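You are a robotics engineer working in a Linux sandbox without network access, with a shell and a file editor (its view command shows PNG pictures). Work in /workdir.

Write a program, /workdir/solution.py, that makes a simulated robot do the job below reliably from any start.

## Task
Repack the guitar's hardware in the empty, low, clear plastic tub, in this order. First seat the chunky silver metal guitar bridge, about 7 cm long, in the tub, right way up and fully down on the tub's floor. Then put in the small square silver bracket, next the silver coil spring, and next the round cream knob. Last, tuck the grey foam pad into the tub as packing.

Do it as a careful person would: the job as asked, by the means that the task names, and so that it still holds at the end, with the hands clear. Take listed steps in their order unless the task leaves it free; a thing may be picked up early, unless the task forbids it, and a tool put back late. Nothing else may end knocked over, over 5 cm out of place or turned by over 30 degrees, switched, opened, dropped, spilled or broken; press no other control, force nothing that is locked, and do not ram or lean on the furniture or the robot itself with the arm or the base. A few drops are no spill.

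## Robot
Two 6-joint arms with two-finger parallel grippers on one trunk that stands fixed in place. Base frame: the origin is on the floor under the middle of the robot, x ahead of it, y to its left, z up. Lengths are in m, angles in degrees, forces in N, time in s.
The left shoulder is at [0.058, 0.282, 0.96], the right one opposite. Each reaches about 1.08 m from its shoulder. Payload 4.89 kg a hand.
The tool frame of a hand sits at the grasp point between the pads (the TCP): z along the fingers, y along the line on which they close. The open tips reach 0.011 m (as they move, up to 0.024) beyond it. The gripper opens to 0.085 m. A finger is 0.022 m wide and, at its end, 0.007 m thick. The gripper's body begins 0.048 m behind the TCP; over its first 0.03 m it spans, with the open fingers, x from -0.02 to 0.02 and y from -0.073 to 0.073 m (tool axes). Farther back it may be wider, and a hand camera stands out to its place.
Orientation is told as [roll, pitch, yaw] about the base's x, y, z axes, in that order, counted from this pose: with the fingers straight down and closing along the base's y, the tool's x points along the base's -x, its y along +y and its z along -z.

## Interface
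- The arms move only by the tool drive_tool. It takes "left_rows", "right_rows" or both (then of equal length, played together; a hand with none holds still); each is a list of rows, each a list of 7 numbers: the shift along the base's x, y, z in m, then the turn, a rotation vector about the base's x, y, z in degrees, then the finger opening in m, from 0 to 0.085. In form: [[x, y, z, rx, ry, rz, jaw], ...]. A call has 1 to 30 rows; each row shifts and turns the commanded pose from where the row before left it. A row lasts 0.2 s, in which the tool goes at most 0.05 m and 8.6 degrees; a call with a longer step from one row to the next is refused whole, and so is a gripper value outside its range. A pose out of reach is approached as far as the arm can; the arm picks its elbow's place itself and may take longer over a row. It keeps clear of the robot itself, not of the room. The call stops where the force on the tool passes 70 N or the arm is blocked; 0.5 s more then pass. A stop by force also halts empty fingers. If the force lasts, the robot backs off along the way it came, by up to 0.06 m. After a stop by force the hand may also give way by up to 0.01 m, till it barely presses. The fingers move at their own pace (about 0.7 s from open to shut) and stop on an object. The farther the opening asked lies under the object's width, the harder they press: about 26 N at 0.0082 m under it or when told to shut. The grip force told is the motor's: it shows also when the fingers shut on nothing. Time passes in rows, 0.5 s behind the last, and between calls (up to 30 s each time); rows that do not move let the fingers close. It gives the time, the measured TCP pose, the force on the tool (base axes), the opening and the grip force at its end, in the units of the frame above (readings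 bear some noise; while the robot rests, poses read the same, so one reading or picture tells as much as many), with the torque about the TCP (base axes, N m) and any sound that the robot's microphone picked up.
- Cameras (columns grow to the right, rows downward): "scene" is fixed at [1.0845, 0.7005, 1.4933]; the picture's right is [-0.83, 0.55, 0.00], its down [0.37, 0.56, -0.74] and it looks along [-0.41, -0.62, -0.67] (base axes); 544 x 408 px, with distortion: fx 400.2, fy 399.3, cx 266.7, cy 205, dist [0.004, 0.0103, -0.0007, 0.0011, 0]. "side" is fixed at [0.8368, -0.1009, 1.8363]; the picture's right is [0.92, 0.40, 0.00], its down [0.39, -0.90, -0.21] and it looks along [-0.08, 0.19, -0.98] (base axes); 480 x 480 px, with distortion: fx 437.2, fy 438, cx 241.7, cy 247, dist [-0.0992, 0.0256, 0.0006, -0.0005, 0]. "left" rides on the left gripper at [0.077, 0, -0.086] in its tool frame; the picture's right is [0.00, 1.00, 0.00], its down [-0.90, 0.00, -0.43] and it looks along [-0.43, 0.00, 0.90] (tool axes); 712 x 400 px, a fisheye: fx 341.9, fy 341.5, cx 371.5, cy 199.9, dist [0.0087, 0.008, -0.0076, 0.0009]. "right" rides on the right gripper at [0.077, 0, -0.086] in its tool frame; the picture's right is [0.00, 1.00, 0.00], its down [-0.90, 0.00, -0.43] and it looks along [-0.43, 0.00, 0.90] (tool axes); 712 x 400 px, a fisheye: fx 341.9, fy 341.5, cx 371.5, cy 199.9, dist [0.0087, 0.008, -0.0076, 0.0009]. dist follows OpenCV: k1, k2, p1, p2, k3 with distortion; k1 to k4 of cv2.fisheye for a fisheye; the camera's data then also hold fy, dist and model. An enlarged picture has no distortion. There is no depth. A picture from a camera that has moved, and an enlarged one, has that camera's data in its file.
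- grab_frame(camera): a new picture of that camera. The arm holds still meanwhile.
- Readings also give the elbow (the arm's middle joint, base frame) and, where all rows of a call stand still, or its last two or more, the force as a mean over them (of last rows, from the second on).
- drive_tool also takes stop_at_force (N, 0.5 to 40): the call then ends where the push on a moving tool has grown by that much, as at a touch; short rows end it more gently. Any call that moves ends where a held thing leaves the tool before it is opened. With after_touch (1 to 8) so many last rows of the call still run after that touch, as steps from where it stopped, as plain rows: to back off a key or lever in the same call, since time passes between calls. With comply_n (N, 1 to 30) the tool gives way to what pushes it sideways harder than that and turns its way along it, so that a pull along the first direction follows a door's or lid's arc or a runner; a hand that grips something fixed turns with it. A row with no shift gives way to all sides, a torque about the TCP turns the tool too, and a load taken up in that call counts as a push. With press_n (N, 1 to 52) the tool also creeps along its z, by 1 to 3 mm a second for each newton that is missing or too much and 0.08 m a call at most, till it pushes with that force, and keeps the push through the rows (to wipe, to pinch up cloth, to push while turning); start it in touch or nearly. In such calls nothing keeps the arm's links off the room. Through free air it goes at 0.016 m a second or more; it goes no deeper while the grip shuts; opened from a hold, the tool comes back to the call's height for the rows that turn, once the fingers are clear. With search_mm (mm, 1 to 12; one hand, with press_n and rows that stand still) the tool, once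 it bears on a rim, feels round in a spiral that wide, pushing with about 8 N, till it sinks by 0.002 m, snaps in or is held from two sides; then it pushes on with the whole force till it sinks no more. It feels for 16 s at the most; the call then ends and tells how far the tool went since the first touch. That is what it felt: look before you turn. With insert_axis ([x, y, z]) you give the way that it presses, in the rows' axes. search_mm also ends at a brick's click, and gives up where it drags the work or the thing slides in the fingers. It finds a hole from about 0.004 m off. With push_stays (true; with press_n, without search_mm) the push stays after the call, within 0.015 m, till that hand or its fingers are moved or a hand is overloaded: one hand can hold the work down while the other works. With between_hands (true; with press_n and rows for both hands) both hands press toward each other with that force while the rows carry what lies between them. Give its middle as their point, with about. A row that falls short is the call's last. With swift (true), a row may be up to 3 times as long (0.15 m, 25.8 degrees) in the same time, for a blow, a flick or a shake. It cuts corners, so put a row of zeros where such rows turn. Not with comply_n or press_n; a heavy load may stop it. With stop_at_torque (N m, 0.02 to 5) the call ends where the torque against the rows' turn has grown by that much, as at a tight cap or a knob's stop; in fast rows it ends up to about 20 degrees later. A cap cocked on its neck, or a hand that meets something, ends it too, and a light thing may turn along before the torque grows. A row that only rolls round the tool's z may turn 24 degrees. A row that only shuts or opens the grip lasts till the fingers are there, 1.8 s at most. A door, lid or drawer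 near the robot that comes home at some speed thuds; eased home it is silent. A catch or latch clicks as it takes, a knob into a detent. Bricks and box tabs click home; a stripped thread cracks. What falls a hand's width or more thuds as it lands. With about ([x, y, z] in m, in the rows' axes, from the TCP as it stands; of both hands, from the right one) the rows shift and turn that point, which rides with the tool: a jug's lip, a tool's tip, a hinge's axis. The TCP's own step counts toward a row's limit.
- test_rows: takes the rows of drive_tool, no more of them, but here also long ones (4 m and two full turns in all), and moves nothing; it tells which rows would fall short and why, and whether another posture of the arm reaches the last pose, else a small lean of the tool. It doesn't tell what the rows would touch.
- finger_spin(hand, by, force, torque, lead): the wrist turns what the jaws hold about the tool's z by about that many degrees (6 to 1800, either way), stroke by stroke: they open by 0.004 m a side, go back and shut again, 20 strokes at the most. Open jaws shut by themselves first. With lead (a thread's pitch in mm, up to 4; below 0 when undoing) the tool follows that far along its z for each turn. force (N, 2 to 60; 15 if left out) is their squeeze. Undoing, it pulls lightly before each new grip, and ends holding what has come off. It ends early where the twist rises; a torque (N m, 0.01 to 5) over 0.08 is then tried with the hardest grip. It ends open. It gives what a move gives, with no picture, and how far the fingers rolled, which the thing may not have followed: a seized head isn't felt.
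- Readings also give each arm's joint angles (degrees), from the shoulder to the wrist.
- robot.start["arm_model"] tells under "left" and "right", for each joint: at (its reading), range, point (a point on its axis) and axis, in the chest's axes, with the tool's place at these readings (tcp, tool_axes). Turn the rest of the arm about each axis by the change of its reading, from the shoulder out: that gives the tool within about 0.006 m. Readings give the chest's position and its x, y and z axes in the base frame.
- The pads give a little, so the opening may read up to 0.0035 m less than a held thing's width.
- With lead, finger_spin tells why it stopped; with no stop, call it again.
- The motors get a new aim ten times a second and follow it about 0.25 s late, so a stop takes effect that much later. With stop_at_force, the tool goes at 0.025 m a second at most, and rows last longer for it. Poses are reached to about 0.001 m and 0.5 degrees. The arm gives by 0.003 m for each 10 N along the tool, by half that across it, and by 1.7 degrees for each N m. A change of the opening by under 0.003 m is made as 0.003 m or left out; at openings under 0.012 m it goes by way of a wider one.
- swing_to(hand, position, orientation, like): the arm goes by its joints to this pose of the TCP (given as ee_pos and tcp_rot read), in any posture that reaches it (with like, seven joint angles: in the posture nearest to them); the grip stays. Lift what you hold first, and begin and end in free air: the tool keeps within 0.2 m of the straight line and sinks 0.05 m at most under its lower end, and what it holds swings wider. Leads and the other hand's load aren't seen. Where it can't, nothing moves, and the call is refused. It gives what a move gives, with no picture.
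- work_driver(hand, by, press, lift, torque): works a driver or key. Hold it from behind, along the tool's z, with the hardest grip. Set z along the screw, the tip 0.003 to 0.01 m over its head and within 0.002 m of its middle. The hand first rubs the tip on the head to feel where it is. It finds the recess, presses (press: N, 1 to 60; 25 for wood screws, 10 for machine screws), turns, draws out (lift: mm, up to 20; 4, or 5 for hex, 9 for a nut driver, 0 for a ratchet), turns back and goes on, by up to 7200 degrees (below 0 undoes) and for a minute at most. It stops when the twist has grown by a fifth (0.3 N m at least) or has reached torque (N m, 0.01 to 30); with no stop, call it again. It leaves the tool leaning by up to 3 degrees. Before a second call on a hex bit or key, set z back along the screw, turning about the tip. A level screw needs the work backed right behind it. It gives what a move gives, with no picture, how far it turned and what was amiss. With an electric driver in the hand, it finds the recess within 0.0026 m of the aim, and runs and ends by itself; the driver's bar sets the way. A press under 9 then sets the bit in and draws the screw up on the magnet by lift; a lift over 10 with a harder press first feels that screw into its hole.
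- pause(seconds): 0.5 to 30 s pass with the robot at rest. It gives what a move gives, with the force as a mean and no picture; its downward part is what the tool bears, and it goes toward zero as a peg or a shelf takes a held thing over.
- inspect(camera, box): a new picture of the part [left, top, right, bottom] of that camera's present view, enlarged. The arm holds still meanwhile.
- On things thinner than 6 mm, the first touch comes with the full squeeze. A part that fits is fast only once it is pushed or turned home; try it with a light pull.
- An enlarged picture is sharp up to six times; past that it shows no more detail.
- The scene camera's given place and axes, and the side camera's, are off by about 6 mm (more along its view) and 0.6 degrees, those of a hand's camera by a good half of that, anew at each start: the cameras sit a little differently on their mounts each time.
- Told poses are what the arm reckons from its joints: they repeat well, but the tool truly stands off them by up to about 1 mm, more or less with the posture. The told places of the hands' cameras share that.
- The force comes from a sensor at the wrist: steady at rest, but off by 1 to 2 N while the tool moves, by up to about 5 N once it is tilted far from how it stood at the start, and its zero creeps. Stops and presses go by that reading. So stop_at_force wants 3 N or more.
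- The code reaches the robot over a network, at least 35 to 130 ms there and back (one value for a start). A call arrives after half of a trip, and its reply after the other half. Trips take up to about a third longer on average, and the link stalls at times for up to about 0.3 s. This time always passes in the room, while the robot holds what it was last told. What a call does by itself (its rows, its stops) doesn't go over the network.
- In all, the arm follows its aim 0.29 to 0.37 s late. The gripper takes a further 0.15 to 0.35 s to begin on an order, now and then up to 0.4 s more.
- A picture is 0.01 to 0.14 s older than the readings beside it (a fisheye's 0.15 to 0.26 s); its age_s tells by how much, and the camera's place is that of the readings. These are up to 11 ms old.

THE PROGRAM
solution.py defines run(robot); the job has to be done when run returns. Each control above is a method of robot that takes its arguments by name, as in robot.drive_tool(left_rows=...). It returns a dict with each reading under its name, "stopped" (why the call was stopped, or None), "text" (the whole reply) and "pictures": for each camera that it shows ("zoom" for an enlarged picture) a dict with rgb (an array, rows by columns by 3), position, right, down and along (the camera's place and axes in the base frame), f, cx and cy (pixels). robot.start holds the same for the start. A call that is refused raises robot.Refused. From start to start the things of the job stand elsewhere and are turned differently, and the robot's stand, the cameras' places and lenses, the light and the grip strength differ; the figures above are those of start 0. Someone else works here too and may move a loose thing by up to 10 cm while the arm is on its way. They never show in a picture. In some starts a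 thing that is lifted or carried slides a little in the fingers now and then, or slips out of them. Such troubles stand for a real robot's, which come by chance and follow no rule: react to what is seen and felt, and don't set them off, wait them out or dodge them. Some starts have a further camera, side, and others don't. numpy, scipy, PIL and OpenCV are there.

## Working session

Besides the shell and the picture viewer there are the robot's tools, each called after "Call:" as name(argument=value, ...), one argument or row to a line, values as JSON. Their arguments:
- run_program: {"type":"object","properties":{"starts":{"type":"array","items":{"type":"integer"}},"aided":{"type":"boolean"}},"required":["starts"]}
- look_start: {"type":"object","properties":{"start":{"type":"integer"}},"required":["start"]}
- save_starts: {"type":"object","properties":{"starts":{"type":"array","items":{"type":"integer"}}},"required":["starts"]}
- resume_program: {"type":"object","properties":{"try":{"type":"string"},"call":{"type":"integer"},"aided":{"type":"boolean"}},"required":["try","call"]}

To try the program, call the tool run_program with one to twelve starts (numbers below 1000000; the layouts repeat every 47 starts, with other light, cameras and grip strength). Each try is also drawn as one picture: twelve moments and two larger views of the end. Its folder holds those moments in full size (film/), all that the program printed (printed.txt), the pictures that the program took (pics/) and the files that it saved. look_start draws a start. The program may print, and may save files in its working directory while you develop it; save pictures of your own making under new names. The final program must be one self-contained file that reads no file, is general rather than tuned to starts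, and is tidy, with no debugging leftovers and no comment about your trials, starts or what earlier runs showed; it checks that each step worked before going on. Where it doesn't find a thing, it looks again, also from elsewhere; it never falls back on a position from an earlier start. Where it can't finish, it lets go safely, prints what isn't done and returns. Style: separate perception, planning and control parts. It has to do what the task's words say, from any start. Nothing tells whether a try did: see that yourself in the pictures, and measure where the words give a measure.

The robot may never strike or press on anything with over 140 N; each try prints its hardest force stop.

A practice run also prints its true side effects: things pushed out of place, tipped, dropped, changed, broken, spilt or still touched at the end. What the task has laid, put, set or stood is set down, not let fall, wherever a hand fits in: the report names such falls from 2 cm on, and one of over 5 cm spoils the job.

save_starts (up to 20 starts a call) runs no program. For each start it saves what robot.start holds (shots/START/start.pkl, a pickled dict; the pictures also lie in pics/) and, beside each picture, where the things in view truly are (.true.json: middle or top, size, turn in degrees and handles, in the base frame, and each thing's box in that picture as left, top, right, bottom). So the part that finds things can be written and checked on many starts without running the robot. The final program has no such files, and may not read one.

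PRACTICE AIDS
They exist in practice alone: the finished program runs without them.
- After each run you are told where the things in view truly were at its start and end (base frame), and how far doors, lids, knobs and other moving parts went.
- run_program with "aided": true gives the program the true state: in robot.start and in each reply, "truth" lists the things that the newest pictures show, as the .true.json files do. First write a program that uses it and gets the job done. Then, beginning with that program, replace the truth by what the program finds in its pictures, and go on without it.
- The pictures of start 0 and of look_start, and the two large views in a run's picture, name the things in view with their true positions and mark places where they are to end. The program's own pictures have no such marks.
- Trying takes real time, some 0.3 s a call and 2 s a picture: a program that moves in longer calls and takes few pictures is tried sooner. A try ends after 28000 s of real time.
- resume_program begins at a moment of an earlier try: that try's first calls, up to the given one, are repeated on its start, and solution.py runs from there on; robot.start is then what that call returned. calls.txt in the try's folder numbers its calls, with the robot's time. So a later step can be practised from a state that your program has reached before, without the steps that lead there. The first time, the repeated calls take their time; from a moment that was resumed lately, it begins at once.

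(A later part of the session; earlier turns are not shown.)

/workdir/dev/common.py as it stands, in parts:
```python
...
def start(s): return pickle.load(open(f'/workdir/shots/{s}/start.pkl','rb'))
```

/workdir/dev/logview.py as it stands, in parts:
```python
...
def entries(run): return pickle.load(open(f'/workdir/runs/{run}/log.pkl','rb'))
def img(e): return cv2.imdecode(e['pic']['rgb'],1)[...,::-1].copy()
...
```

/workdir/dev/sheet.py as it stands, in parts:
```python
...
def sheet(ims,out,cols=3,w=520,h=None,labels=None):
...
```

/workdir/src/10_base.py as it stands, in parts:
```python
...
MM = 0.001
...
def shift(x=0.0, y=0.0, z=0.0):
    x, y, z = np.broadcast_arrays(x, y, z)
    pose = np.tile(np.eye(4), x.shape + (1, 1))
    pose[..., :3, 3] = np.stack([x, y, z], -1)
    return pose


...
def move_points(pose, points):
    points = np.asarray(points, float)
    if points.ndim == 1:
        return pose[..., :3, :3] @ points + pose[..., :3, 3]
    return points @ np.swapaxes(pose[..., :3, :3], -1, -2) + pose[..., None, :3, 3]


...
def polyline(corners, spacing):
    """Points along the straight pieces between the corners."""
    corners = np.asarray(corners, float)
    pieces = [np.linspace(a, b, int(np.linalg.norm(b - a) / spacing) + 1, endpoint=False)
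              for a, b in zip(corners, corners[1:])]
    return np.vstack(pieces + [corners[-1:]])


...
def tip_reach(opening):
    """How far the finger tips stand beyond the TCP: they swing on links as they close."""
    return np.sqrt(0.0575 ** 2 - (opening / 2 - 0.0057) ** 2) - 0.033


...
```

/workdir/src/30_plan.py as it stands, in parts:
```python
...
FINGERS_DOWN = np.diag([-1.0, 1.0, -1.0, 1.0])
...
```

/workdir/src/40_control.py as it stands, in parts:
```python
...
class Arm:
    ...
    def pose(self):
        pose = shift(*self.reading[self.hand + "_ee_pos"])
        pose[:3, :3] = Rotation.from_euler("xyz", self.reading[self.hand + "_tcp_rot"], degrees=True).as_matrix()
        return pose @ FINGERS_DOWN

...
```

```bash
cd /workdir; cat src/40_control.py src/50_job.py dev/aided_eyes.py dev/quiet.py dev/common.py dev/load.py dev/logview.py
```

```text
# ======================================================================================
# Control
# ======================================================================================

class Trouble(Exception):
    """A step did not work; the job looks again and tries anew."""


class Arm:
    """One arm with its gripper."""

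    def __init__(self, robot, hand):
        self.robot, self.hand, self.reading = robot, hand, robot.start
        self.opening = 0.085
        self.held = self.grip = None
        self.home = self.pose

    @property
    def pose(self):
        pose = shift(*self.reading[self.hand + "_ee_pos"])
        pose[:3, :3] = Rotation.from_euler("xyz", self.reading[self.hand + "_tcp_rot"], degrees=True).as_matrix()
        return pose @ FINGERS_DOWN

    @property
    def width(self):
        return self.reading[self.hand + "_grip_width"]

    @property
    def points(self):
        """The gripper and what it holds, in the tool frame."""
        points = gripper_points(self.width)
        if self.held:
            points = np.vstack([points, move_points(np.linalg.inv(self.grip.tool), underside_points(self.held))])
        return points

    @property
    def safe_height(self):
        return CARRY_Z if self.held else TRAVEL_Z

    def hover_over(self, tool):
        return lifted_to(tool, self.points, self.safe_height)

    def _rows(self, start, poses, pace):
        rows = []
        for a, b in zip([start] + poses, poses):
            offset, rotation = step_between(a, b)
            count = int(max(np.linalg.norm(offset) / pace, np.linalg.norm(rotation) / 8)) + 1
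            rows += [[*map(float, offset / count), *map(float, rotation / count), self.opening]] * count
        return rows

    def _drive(self, rows, **options):
        """Plays the rows; returns why they were stopped, or None."""
        for i in range(0, len(rows), 30):
            self.reading = self.robot.drive_tool(**{self.hand + "_rows": rows[i:i + 30]}, **options)
            if self.reading["stopped"]:
                return self.reading["stopped"]
        return None

    def _still(self, count):
        return [[0.0] * 6 + [self.opening]] * count

    def rest(self):
        self._drive(self._still(2))

    def move(self, poses, pace=0.04):
        """Goes through the poses and comes to rest at the last."""
        stopped = self._drive(self._rows(self.pose, poses, pace) + self._still(3))
        if stopped:
            self.rest()
        self.check_hold()
        if stopped or not is_near(self.pose, poses[-1], 4 * MM, 2):
            raise Trouble(f"the {self.hand} hand fell short of its aim ({stopped})")

    def travel(self, goal):
        self.move(plan_route(self.hand, self.pose, goal, self.points, self.safe_height), 0.03 if self.held else 0.045)

    def rise(self):
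        """Straight up, clear of everything."""
        hover = self.hover_over(self.pose)
        if hover[2, 3] > self.pose[2, 3] + MM:
            self.move([within_reach(self.hand, hover)], 0.012)

    def lower(self, goal, beyond=0.0):
        """Feels its way down to the goal, or a little beyond; returns how far over the goal it ends."""
        over = goal.copy()
        over[2, 3] = self.pose[2, 3]
        if not is_near(self.pose, over, 1.5 * MM, 1):
            self.move([over], 0.02)
        near = shift(z=min(5 * MM, over[2, 3] - goal[2, 3])) @ goal
        rows = self._rows(self.pose, [near], 5 * MM) + self._rows(near, [shift(z=-beyond) @ goal], 1.3 * MM)
        self._drive(rows + self._still(1), stop_at_force=4)
        return self.pose[2, 3] - goal[2, 3]

    def set_opening(self, opening):
        if abs(opening - self.opening) > 0.1 * MM:
            self.opening = float(np.clip(opening, 0, 0.085))
            self._drive(self._still(3))

    def close_on(self, thing, grip):
        self.set_opening(grip.width - (14 * MM if thing.name == "pad" else 12 * MM))
        self.held, self.grip = thing, grip
        try:
            self.check_hold()
        except Trouble:
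            self.set_opening(grip.width + 10 * MM)
            raise Trouble(f"the fingers missed the {thing.name}") from None

    def check_hold(self):
        if not self.held:
            return
        if self.held.name == "pad":
            holds = self.reading[self.hand + "_finger_force"] > 1 and self.width < self.grip.width + 5 * MM
        else:
            holds = self.width > self.opening + min(3 * MM, self.grip.width / 3)
        if not holds:
            name, self.held = self.held.name, None
            raise Trouble(f"the {name} slipped out")

    def let_go(self):
        opening, self.held = max(release_opening(self.grip), self.width + 4 * MM), None
        self.set_opening(opening)

    def park(self):
        """Back over the robot's own side of the bench, out of the way of the other arm and the cameras."""
        goal = shift(0.5, SIDE[self.hand] * 0.42, BENCH_Z + 0.22) @ FINGERS_DOWN
        if not is_near(self.pose, goal, 0.02, 10):
            self.rise()
            self.travel(goal)


# ======================================================================================
# The job
# ======================================================================================

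class Job:
    def __init__(self, robot):
        self.robot = robot
        self.eyes = Eyes(robot)
        self.arms = {hand: Arm(robot, hand) for hand in SIDE}
        self.seen = {}      # the tub and the loose things, where they were last seen
        self.inside = {}    # the packed things, in the tub's frame
        self.end = 1        # the end of the bridge that takes the bracket and the knob

    @property
    def tub(self):
        return self.seen["tub"]

    @property
    def packed(self):
        return {name: replace(thing, pose=self.tub.pose @ thing.pose) for name, thing in self.inside.items()}

    def others(self, name):
        return [thing for other, thing in self.seen.items() if other != name]

    def use(self, hand):
        for other, arm in self.arms.items():
            if other != hand:
                arm.park()
        return self.arms[hand]

    def locate(self, name):
        if name not in self.seen:
            self.seen[name] = self.eyes.find(name)
        return self.seen[name]

    def take(self, pick):
        arm, name = self.use(pick.hand), pick.thing.name
        arm.set_opening(0.085 if not self.eyes.is_calibrated(arm.hand) else pick.opening)
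        arm.travel(arm.hover_over(pick.tool))
        self.eyes.calibrate(arm)
        arm.set_opening(pick.opening)
        thing = self.eyes.look_closely(arm, pick.thing)
        if thing is None:
            del self.seen[name]
            raise Trouble(f"the {name} is not where it was")
        self.seen[name] = thing
        if not is_near(thing.pose, pick.thing.pose, 0.025, 15):
            raise Trouble(f"the {name} lies elsewhere now")
        tool = thing.pose @ pick.grip.tool
        extension = (tip_reach(pick.grip.width) - tip_reach(pick.opening)) * -tool[2, 2]
        to_bench = pick.grip.tips + extension
        if pick.grip.tips < MM:
            short = arm.lower(shift(z=-to_bench) @ tool, beyond=2.5 * MM)
        else:
            short = arm.lower(tool)
        print("  short", round(short, 4))
        if short > 2.2 * MM:
            raise Trouble(f"the fingers met something over the {name}")
        if pick.grip.tips < MM:
            arm.move([shift(z=extension + 0.5 * MM) @ arm.pose])
        del self.seen[name]
        arm.close_on(thing, pick.grip)
        arm.rise()
        return arm

    def set_down(self, arm, drop):
        short = arm.lower(drop.tool, beyond=2.5 * MM if drop.fall < MM else 0)
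        print("  down", round(short, 4), arm.reading[arm.hand + "_contact_force"], arm.width)
        arm.check_hold()
        if short > 6 * MM:
            print("  HIGH")
        arm.let_go()
        arm.rise()

    def relay(self, thing, picks, hand):
        seating = relay_seating(thing, hand, self.others(thing.name), self.eyes.bare_bench(self.others(None)), self.tub.place)
        pick, drop, cost = best_transfer(picks, seating)
        print("  relay", pick.hand, pick.grip.width, pick.grip.lean, drop.rest[:2, 3].round(3), round(cost, 1))
        arm = self.take(pick)
        arm.travel(arm.hover_over(drop.tool))
        self.set_down(arm, drop)
        self.seen[thing.name] = replace(thing, pose=drop.rest)

    def pack(self, name):
        thing = self.locate(name)
        seating = tub_seating(thing, self.tub, self.packed, self.end)
        ideal = best_drop_anyhow(thing, seating)
        picks = plan_picks(thing, self.others(name))
        direct = best_transfer(picks, seating, ideal[2] + RELAY_COST)
        if not direct:
            return self.relay(thing, picks, ideal[0].hand)
        pick, drop, cost = direct
        print("  direct", pick.hand, pick.grip.width, pick.grip.lean, round(drop.fall, 4), round(cost, 1))
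        arm = self.take(pick)
        for _ in range(4):
            arm.travel(arm.hover_over(drop.tool))
            self.seen["tub"] = self.eyes.look_closely(arm, self.tub) or self.eyes.find("tub")
            drop = tub_seating(thing, self.tub, self.packed, self.end).best(arm.hand, arm.grip)
            if is_near(arm.pose, arm.hover_over(drop.tool), 0.02, 20):
                break
        arm.travel(arm.hover_over(drop.tool))
        self.set_down(arm, drop)
        self.seen["tub"] = self.eyes.look_closely(arm, self.tub) or self.eyes.find("tub")
        rest = self.eyes.look_closely(arm, replace(thing, pose=drop.rest), take=False)
        self.inside[name] = replace(rest, pose=np.linalg.inv(self.tub.pose) @ rest.pose)
        print("  in tub", (self.inside[name].place / MM).round(1), round(yaw_of(self.inside[name].pose)))

    def run(self):
        for name in ("tub",) + ORDER:
            self.locate(name)
        for name in ORDER:
            print(name)
            if name == "bracket":
                knob = self.seen["knob"]
                self.end = min((1, -1), key=lambda end: best_drop_anyhow(knob, tub_seating(knob, self.tub, self.packed, end))[2])
            for _ in range(8):
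                if name in self.inside:
                    break
                try:
                    self.pack(name)
                except Trouble as trouble:
                    print("  TROUBLE", trouble, [round(a.reading["time"]) for a in self.arms.values()])
                    for arm in self.arms.values():
                        arm.rise()
        for arm in self.arms.values():
            arm.park()


def run(robot):
    Job(robot).run()


import pickle
NAMES={'clear hardware tub':'tub','guitar bridge':'bridge','jack bracket':'bracket','tremolo spring':'spring','control knob':'knob','grey foam cleaning pad':'pad'}
def _proj(pic,P):
    q=(np.atleast_2d(P)-pic['position'])@np.array([pic['right'],pic['down'],pic['along']]).T
    K=np.array([[pic['f'],0,pic['cx']],[0,pic.get('fy',pic['f']),pic['cy']],[0,0,1.]])
    if pic.get('model')=='fisheye': return cv2.fisheye.projectPoints(q[None].copy(),np.zeros(3),np.zeros(3),K,np.array(pic['dist'],float))[0][0]
    return cv2.projectPoints(q.copy(),np.zeros(3),np.zeros(3),K,np.array(pic.get('dist',np.zeros(5)),float))[0][:,0]
class Bare:
    def __init__(s,ps): s.x=min(p[0] for p in ps)
    def room_at(s,x,y): return x-s.x+0.04
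class Eyes:
    def __init__(s,robot):
        s.robot=robot; s.cal=set(); s.log=[]; s.T={}; s.note(robot.start); s.ps=[t.place for t in s.T.values()]; s.prev={}
    def note(s,r):
        s.raw={}
        for t in r.get('truth',[]):
            n=NAMES.get(t['name'])
            if n and 'centre' in t:
                if n=='pad':
                    cs=np.array(t['corners']); e=max([cs[1]-cs[0],cs[2]-cs[1]],key=np.linalg.norm); yaw=np.degrees(np.arctan2(e[1],e[0]))
                else: yaw=t['yaw']
                c=t['centre']; z=c[2]-SIZE[n][2]/2; z=BENCH_Z if z<0.8016 else z
                s.T[n]=Thing(n,shift(c[0],c[1],z)@turn('z',yaw),SIZE[n]); s.raw[n]=t
    def keep(s,kind,name,cam,r,arm=None):
        s.note(r); p=dict(list(r['pictures'].values())[0]); p['rgb']=cv2.imencode('.png',p['rgb'])[1]
        s.log.append(dict(kind=kind,name=name,cam=cam,pic=p,truth=dict(s.raw),tool=arm and arm.pose,width=arm and arm.width,held=arm and arm.held and arm.held.name,grip=arm and arm.held and arm.grip.tool))
        pickle.dump(s.log,open('log.pkl','wb'))
    def zoom(s,cam,P,rad,arm=None):
        pic=dict(s.robot.start['pictures'][cam])
        if arm:
            T=arm.pose; pic['position']=move_points(T,[0.077,0,-0.086])
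            for k,v in (('right',[0,1,0]),('down',[-.9017,0,-.4324]),('along',[-.4324,0,.9017])): pic[k]=T[:3,:3]@v
        u=_proj(pic,P)[0]; r=rad*pic['f']/np.linalg.norm(P-pic['position']); H,W=pic['rgb'].shape[:2]
        box=[int(np.clip(v,0,m-1)) for v,m in zip((u[0]-r,u[1]-r,u[0]+r,u[1]+r),(W,H,W,H))]
        return s.robot.inspect(camera=cam,box=box)
    def find(s,name):
        if s.prev.get(name): s.keep('base',name,'scene',s.robot.grab_frame(camera='scene'))
        s.prev[name]=1
        try: s.keep('far',name,'scene',s.zoom('scene',s.T[name].middle,0.085))
        except s.robot.Refused as e: print('refused',e)
        return s.T[name]
    def is_calibrated(s,h): return h in s.cal
    def calibrate(s,arm):
        if arm.hand not in s.cal:
            s.cal.add(arm.hand); s.keep('fingers',None,arm.hand,s.zoom(arm.hand,move_points(arm.pose,[0,0,0]),0.055,arm),arm)
    def look_closely(s,arm,thing,take=True):
        if take: s.keep('close',thing.name,arm.hand,s.zoom(arm.hand,thing.middle,thing.size[0]/2+0.03,arm),arm)
        t=s.T[thing.name]
        if not take: print('  truth',s.raw.get(thing.name))
        if t.name not in ('bridge','tub') and take:
            q=360 if t.name=='knob' else 180
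            d=(yaw_of(t.pose)-yaw_of(thing.pose)+q/2)%q-q/2
            t=replace(t,pose=shift(*t.place)@turn('z',yaw_of(thing.pose)+(d if q==180 else 0)))
        return t
    def bare_bench(s,things): return Bare(s.ps)


_run = run
def run(robot):
    import contextlib, time
    t=time.time()
    with open('trace.txt','w') as f, contextlib.redirect_stdout(f):
        _run(robot)
    print('real',round(time.time()-t))
import json,glob,pickle,os
import numpy as np
NAMES={'clear hardware tub':'tub','guitar bridge':'bridge','jack bracket':'bracket','tremolo spring':'spring','control knob':'knob','grey foam cleaning pad':'pad'}
def truth(s):
    th={}
    for f in glob.glob(f'/workdir/shots/{s}/pics/*.true.json'):
        for t in json.load(open(f))['things']:
            if 'top' in t: continue
            th[NAMES.get(t['name'],t['name'])]=t
    return th
def start(s): return pickle.load(open(f'/workdir/shots/{s}/start.pkl','rb'))
import glob
from common import *
src=''.join(open(f).read() for f in sorted(glob.glob('/workdir/src/[0-9]*.py')))
exec(compile(src,'solution','exec'),globals())
def true_thing(name,t):
    if name=='pad':
        cs=np.array(t['corners']); e=[cs[1]-cs[0],cs[2]-cs[1]]; e=max(e,key=np.linalg.norm); yaw=np.degrees(np.arctan2(e[1],e[0]))
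    else: yaw=t['yaw']
    return Thing(name,shift(t['centre'][0],t['centre'][1],0.8)@turn('z',yaw),SIZE[name])
def true_things(s):
    return {k:true_thing(k,t) for k,t in truth(s).items() if k in SIZE}
import pickle,sys,cv2,numpy as np
from sheet import sheet
def entries(run): return pickle.load(open(f'/workdir/runs/{run}/log.pkl','rb'))
def img(e): return cv2.imdecode(e['pic']['rgb'],1)[...,::-1].copy()
if __name__=='__main__':
    L=entries(sys.argv[1]); idx=[int(a) for a in sys.argv[2:]] or range(len(L))
    sheet([img(L[i]) for i in idx],'/workdir/view/a.png',6 if len(idx)>12 else 4,260 if len(idx)>12 else 380,None,[f"{i} {L[i]['kind']} {L[i]['name']}" for i in idx])
```

```bash
cd /workdir; ls runs/009_start40 runs/009_start40/film; cat runs/009_start40/trace.txt; tail -25 runs/009_start40/calls.txt | cut -c1-400; cat dev/sheet.py; cd dev; python -c "
from logview import *
for r in ['009_start40','009_start17','009_start41','009_start6']:
    L=entries(r); print(r,len(L),[(e['kind'],e['name'],e['held']) for e in L[-3:]])
"
```

```text
runs/009_start40:
calls.txt
film
film.png
log.pkl
pics
printed.txt
solution.py
trace.txt

runs/009_start40/film:
00_0s.png
01_11s.png
02_25s.png
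03_42s.png
04_55s.png
05_69s.png
06_93s.png
07_109s.png
08_127s.png
09_147s.png
10_165s.png
11_175s.png
bridge
  direct left 0.034 35 0.0064 12.2
  short 0.0004
  down 0.0 [0.7, 0.3, 1.4] 0.0339
  truth {'name': 'guitar bridge', 'centre': [0.995, 0.047, 0.815], 'size': [0.072, 0.034, 0.022], 'yaw': 180.0, 'tilt': 0, 'foot_top_z': [0.804, 0.825]}
  in tub [0.  0.  4.2] 0
bracket
  direct right 0.021 40 0.0072 9.9
  short 0.0003
  down 0.0007 [0.1, 0.7, 0.4] 0.0209
  truth {'name': 'jack bracket', 'centre': [0.968, 0.049, 0.818], 'size': [0.024, 0.021, 0.004], 'yaw': 180.0, 'tilt': 6, 'foot_top_z': [0.815, 0.821]}
  in tub [27.  -2.  16.2] 0
spring
  direct left 0.008 40 0.0166 21.6
  short -0.0004
  down -0.0009 [0.2, 0.7, 2.9] 0.0084
  truth {'name': 'tremolo spring', 'centre': [0.991, 0.072, 0.808], 'size': [0.04, 0.008, 0.008], 'yaw': -7.0, 'tilt': 22, 'foot_top_z': [0.802, 0.813]}
  in tub [  4. -25.   4.] 173
knob
  direct left 0.0235 25 0.0035 5.8
  short -0.0005
  down 0.0001 [0.5, 0.6, 1.7] 0.0235
  truth {'name': 'control knob', 'centre': [0.963, 0.047, 0.825], 'size': [0.024, 0.023, 0.012], 'yaw': -13.0, 'tilt': 6, 'foot_top_z': [0.818, 0.833]}
  in tub [30.9 -2.1 19. ] 165
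pad
  direct left 0.035 35 0.002 6.4
  short -0.0009
  down -0.0 [0.4, 0.8, 3.1] 0.0229
  truth {'name': 'grey foam cleaning pad', 'centre': [1.002, 0.049, 0.862], 'corners': [[1.028, 0.033, 0.848], [1.027, 0.067, 0.848], [0.976, 0.066, 0.876], [0.977, 0.032, 0.876]], 'top_z': 0.891}
  in tub [-8.1 -2.7 48. ] -1
55 118.3 s inspect
56 122.5 s drive_tool
57 124.3 s drive_tool
58 126.7 s drive_tool
59 130.5 s drive_tool
60 130.6 s inspect
61 132.7 s drive_tool
62 135.9 s drive_tool
63 137.4 s drive_tool
64 139.6 s drive_tool
65 139.7 s inspect
66 142.3 s drive_tool
67 146.7 s drive_tool
68 146.8 s inspect
69 150.6 s drive_tool
70 152.6 s drive_tool
71 155.0 s drive_tool
72 159.4 s drive_tool
73 159.5 s inspect
74 161.6 s drive_tool
75 164.8 s drive_tool
76 166.8 s drive_tool
77 168.7 s drive_tool
78 168.8 s inspect
79 175.1 s drive_tool
import cv2,numpy as np,sys
def sheet(ims,out,cols=3,w=520,h=None,labels=None):
    h=h or w; o=[]
    for i,im in enumerate(ims):
        if isinstance(im,str): im=cv2.imread(im)
        if im.ndim==2: im=cv2.cvtColor(im,cv2.COLOR_GRAY2BGR)
        s=min(w/im.shape[1],h/im.shape[0]); im=cv2.resize(im,None,fx=s,fy=s,interpolation=cv2.INTER_AREA if s<1 else cv2.INTER_LINEAR)
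        c=np.zeros((h,w,3),np.uint8); c[:im.shape[0],:im.shape[1]]=im[:h,:w]
        if labels: cv2.putText(c,str(labels[i]),(4,14),0,0.45,(0,255,255),1)
        o.append(c)
    while len(o)%cols: o.append(np.zeros((h,w,3),np.uint8))
    cv2.imwrite(out,np.vstack([np.hstack(o[i:i+cols]) for i in range(0,len(o),cols)]))
if __name__=='__main__':
    sheet(sys.argv[5:],sys.argv[1],int(sys.argv[2]),int(sys.argv[3]),int(sys.argv[4]),[a.split('/')[-1] for a in sys.argv[5:]])
009_start40 23 [('close', 'pad', None), ('close', 'tub', 'pad'), ('close', 'tub', None)]
009_start17 22 [('close', 'pad', None), ('close', 'tub', 'pad'), ('close', 'tub', None)]
009_start41 23 [('close', 'pad', None), ('close', 'tub', 'pad'), ('close', 'tub', None)]
009_start6 22 [('close', 'pad', None), ('close', 'tub', 'pad'), ('close', 'tub', None)]
```

```bash
cd /workdir/dev; python -c "
from logview import *
ims=[];lab=[]
for r in ['009_start40','009_start17','009_start41','009_start6','009_start14','009_start34']:
    L=entries(r)
    for e in L[-2:]: ims.append(img(e)); lab.append(r+' w=%.4f'%e['width'])
sheet(ims,'/workdir/view/a.png',4,380,None,lab)
"
```

```text
(no output)
```

View /workdir/view/a.png

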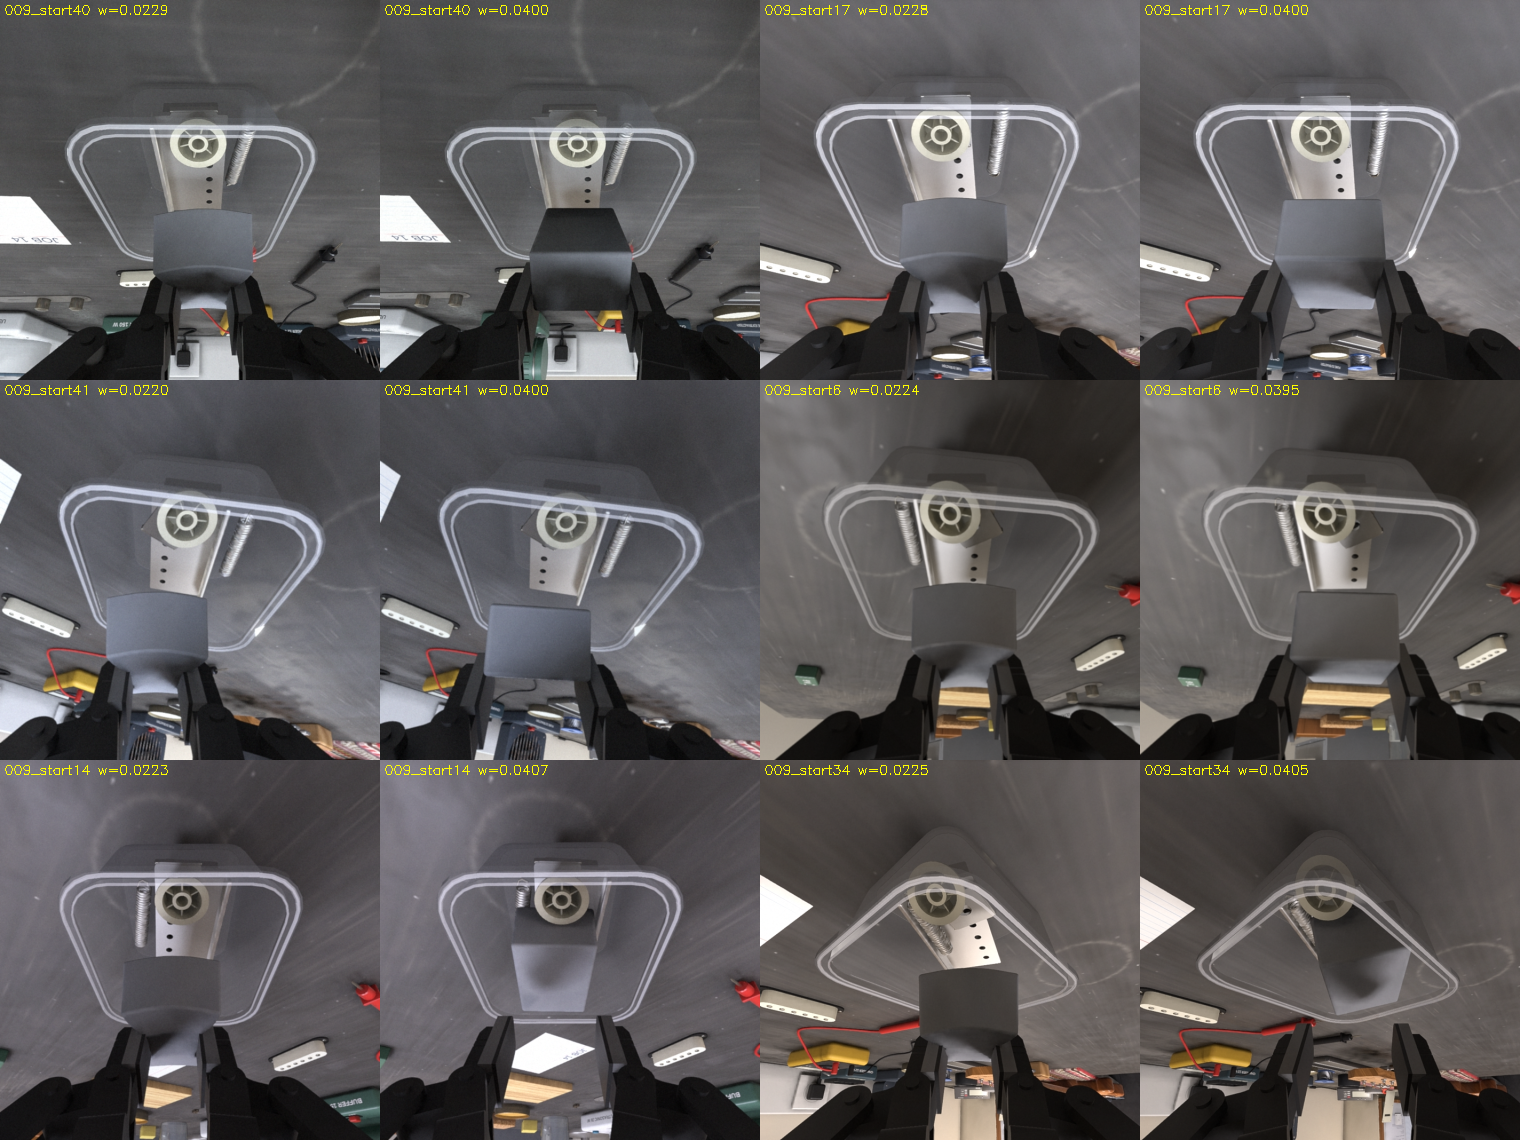

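```bash
cd /workdir/dev; python -c "
from logview import *
from common import *
ims=[];lab=[]
for s in (3,22):
    st=start(s)
    for c in ('scene','side','left'): ims.append(st['pictures'][c]['rgb'][...,::-1].copy()); lab.append(f'{s} {c}')
sheet(ims,'/workdir/view/a.png',3,600,480,lab)
print({k:v for k,v in st['pictures']['left'].items() if k!='rgb'})
print({k:v for k,v in st['pictures']['scene'].items() if k!='rgb'})
L=entries('009_start17'); print({k:v for k,v in L[0]['pic'].items() if k!='rgb'}); print({k:v for k,v in L[8]['pic'].items() if k!='rgb'})
"; python logview.py 009_start17 >/dev/null; cp ../view/a.png ../view/b.png; python -c "
from logview import *
from common import *
ims=[];lab=[]
for s in (3,22):
    st=start(s)
    for c in ('scene','side','left'): ims.append(st['pictures'][c]['rgb'][...,::-1].copy()); lab.append(f'{s} {c}')
sheet(ims,'/workdir/view/a.png',3,600,480,lab)"
```

```text
{'position': array([0.49  , 0.4091, 1.2296]), 'right': array([1.3e-03, 1.0e+00, 9.0e-04]), 'down': array([ 0.9024, -0.0015,  0.4309]), 'along': array([ 4.309e-01,  3.000e-04, -9.024e-01]), 'f': 341.9, 'cx': 371.5, 'cy': 199.9, 'fy': 341.5, 'dist': array([ 0.0087,  0.008 , -0.0076,  0.0009]), 'model': 'fisheye', 'age_s': 0.218}
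{'position': array([1.1398, 0.6119, 1.6356]), 'right': array([-0.7325,  0.6807,  0.    ]), 'down': array([ 0.4777,  0.5141, -0.7124]), 'along': array([-0.485 , -0.5219, -0.7018]), 'f': 400.1, 'cx': 266.7, 'cy': 205.0, 'fy': 399.1, 'dist': array([ 0.004 ,  0.0103, -0.0007,  0.0011,  0.    ]), 'model': 'radial', 'age_s': 0.019}
{'position': array([1.2738, 0.0823, 1.6511]), 'right': array([-0.2344,  0.9722,  0.    ]), 'down': array([ 0.7711,  0.1859, -0.609 ]), 'along': array([-0.5921, -0.1427, -0.7931]), 'f': 2121.7, 'cx': 517.4, 'cy': -447.3, 'age_s': 0.095}
{'position': array([ 0.9144, -0.161 ,  0.9307]), 'right': array([-0.6838,  0.7296, -0.0042]), 'down': array([0.4611, 0.4365, 0.7726]), 'along': array([ 0.5656,  0.5263, -0.6349]), 'f': 545.4, 'cx': 355.9, 'cy': 410.6, 'age_s': 0.204}
```

View /workdir/view/a.png

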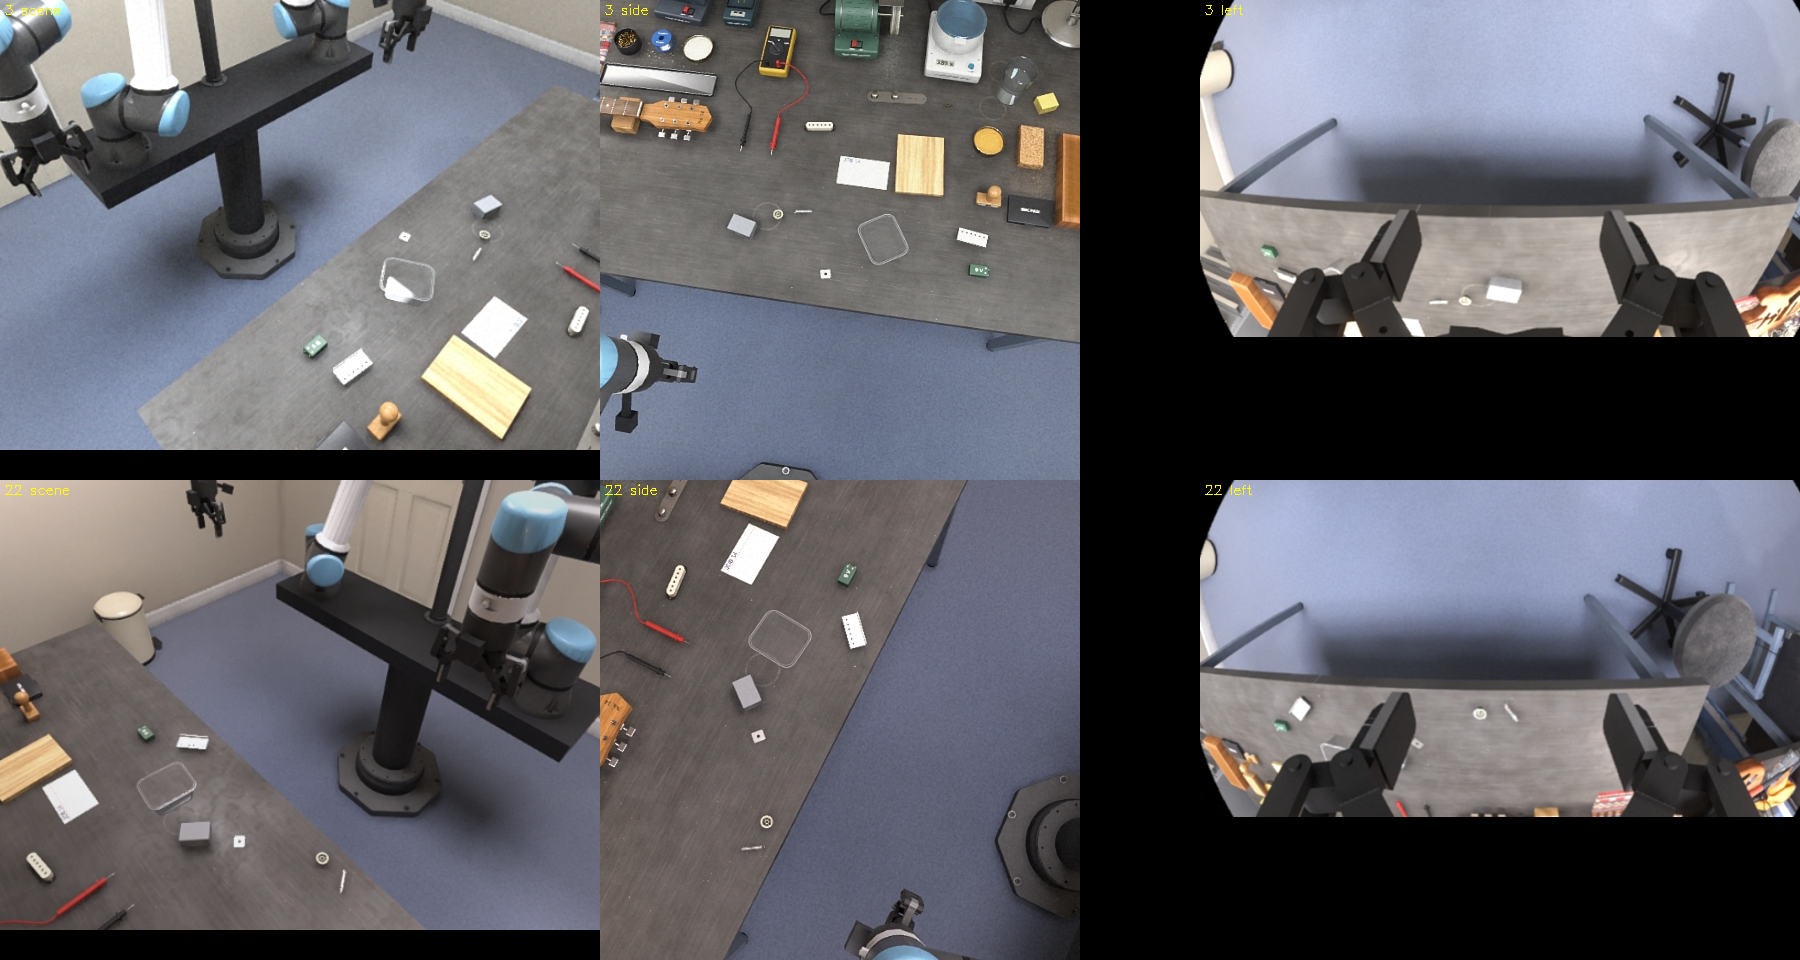

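View /workdir/view/b.png

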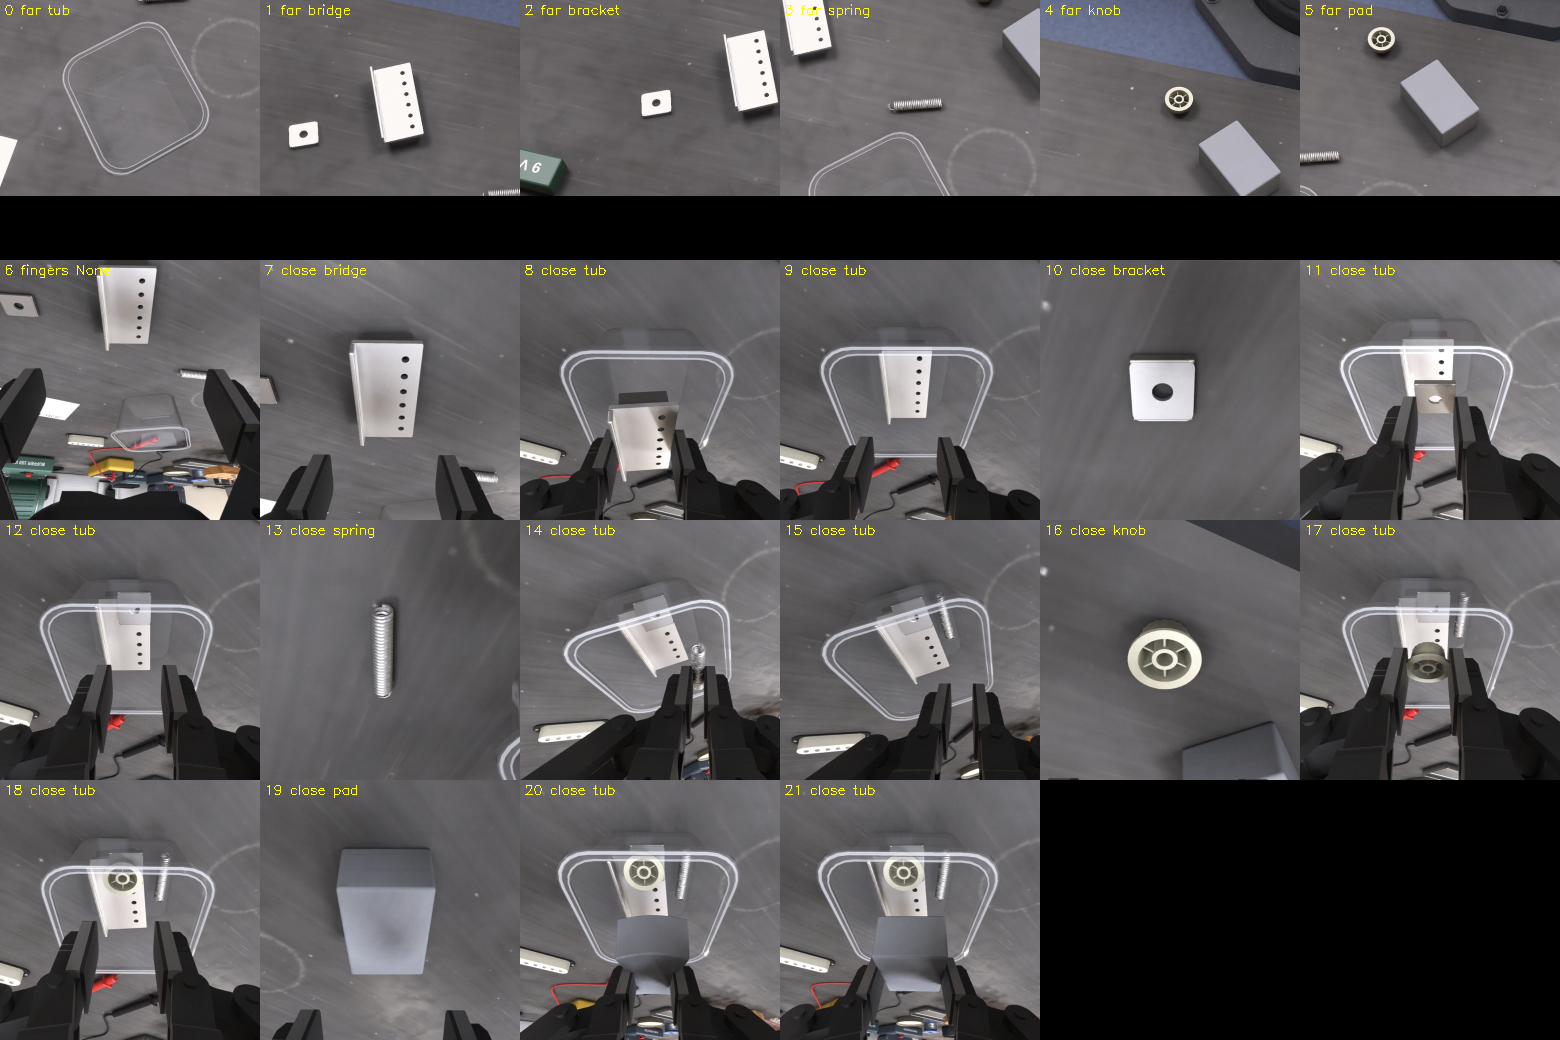

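```bash
cd /workdir/dev; cat > vw.py <<'E'
from load import *
from logview import entries,img
from sheet import sheet
class V:
    def __init__(s,p,T=np.eye(4)):
        s.p=p; s.rgb=p['rgb'] if p['rgb'].ndim==3 else cv2.imdecode(p['rgb'],1)
        s.pose=shift(*p['position']); s.pose[:3,:3]=Rotation.from_matrix(np.array([p['right'],p['down'],p['along']]).T).as_matrix()
    def project(s,P):
        p=s.p; q=(P-s.pose[:3,3])@s.pose[:3,:3]; x,y=q[...,0]/q[...,2],q[...,1]/q[...,2]; r2=x*x+y*y
        if p.get('model')=='fisheye':
            r=np.sqrt(r2); t=np.arctan(r); k=p['dist']; g=t*(1+k[0]*t**2+k[1]*t**4+k[2]*t**6+k[3]*t**8)/r; x,y=x*g,y*g
        elif 'dist' in p:
            k=p['dist']; g=1+k[0]*r2+k[1]*r2**2+k[4]*r2**3; x,y=x*g+2*k[2]*x*y+k[3]*(r2+2*x*x),y*g+k[2]*(r2+2*y*y)+2*k[3]*x*y
        return np.stack([p['f']*x+p['cx'],p.get('fy',p['f'])*y+p['cy']],-1)
def toolpose(r,h):
    T=shift(*r[h+'_ee_pos']); T[:3,:3]=Rotation.from_euler('xyz',r[h+'_tcp_rot'],degrees=True).as_matrix(); return T@FINGERS_DOWN
def overlay(v,P,box=None,k=4,gamma=0.6,col=(0,255,0)):
    im=(255*(v.rgb[...,::-1]/255.)**gamma).astype(np.uint8); u=v.project(P)
    if box is None: box=[int(max(u[:,0].min()-15,0)),int(max(u[:,1].min()-15,0)),int(u[:,0].max()+15),int(u[:,1].max()+15)]
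    im=cv2.resize(im[box[1]:box[3],box[0]:box[2]],None,fx=k,fy=k,interpolation=cv2.INTER_CUBIC)
    for a in (u-box[:2]+.5)*k-.5: cv2.circle(im,(int(a[0]*16),int(a[1]*16)),12,col,-1,cv2.LINE_AA,4)
    return im
E
python -c "
from vw import *
ims=[]
for s,h in ((17,'left'),(34,'right')):
    st=start(s); T=toolpose(st,h); v=V(st['pictures'][h]); w=st[h+'_grip_width']; print(w, np.linalg.inv(T)@v.pose)
    tip=tip_reach(w)
    P=np.vstack([polyline([(11*MM,sy*w/2,tip-.0375),(11*MM,sy*w/2,tip),(-11*MM,sy*w/2,tip),(-11*MM,sy*w/2,tip-.0375)],2*MM) for sy in (1,-1)]+[polyline([(11*MM,sy*w/2,tip),(11*MM,sy*(w/2+.0075),tip),(11*MM,sy*(w/2+.0075),tip-.0375)],2*MM) for sy in (1,-1)])
    ims.append(overlay(v,move_points(T,P),[150,210,600,400],4))
cv2.imwrite('../view/a.png',np.vstack(ims))
"
```

```text
0.0852 [[ 7.06868884e-04 -9.02862157e-01 -4.29929559e-01  7.81000000e-02]
 [ 9.99999745e-01  5.94525726e-04  3.95632077e-04  3.00000000e-04]
 [-1.01597047e-04 -4.29929729e-01  9.02862347e-01 -8.64000000e-02]
 [ 0.00000000e+00  0.00000000e+00  0.00000000e+00  1.00000000e+00]]
0.0852 [[ 8.11399197e-05 -9.02843732e-01 -4.29968823e-01  7.72499584e-02]
 [ 9.99999897e-01  2.65013752e-04 -3.67761766e-04 -4.98404435e-05]
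 [ 4.45979056e-04 -4.29968749e-01  9.02843661e-01 -8.60351756e-02]
 [ 0.00000000e+00  0.00000000e+00  0.00000000e+00  1.00000000e+00]]
```

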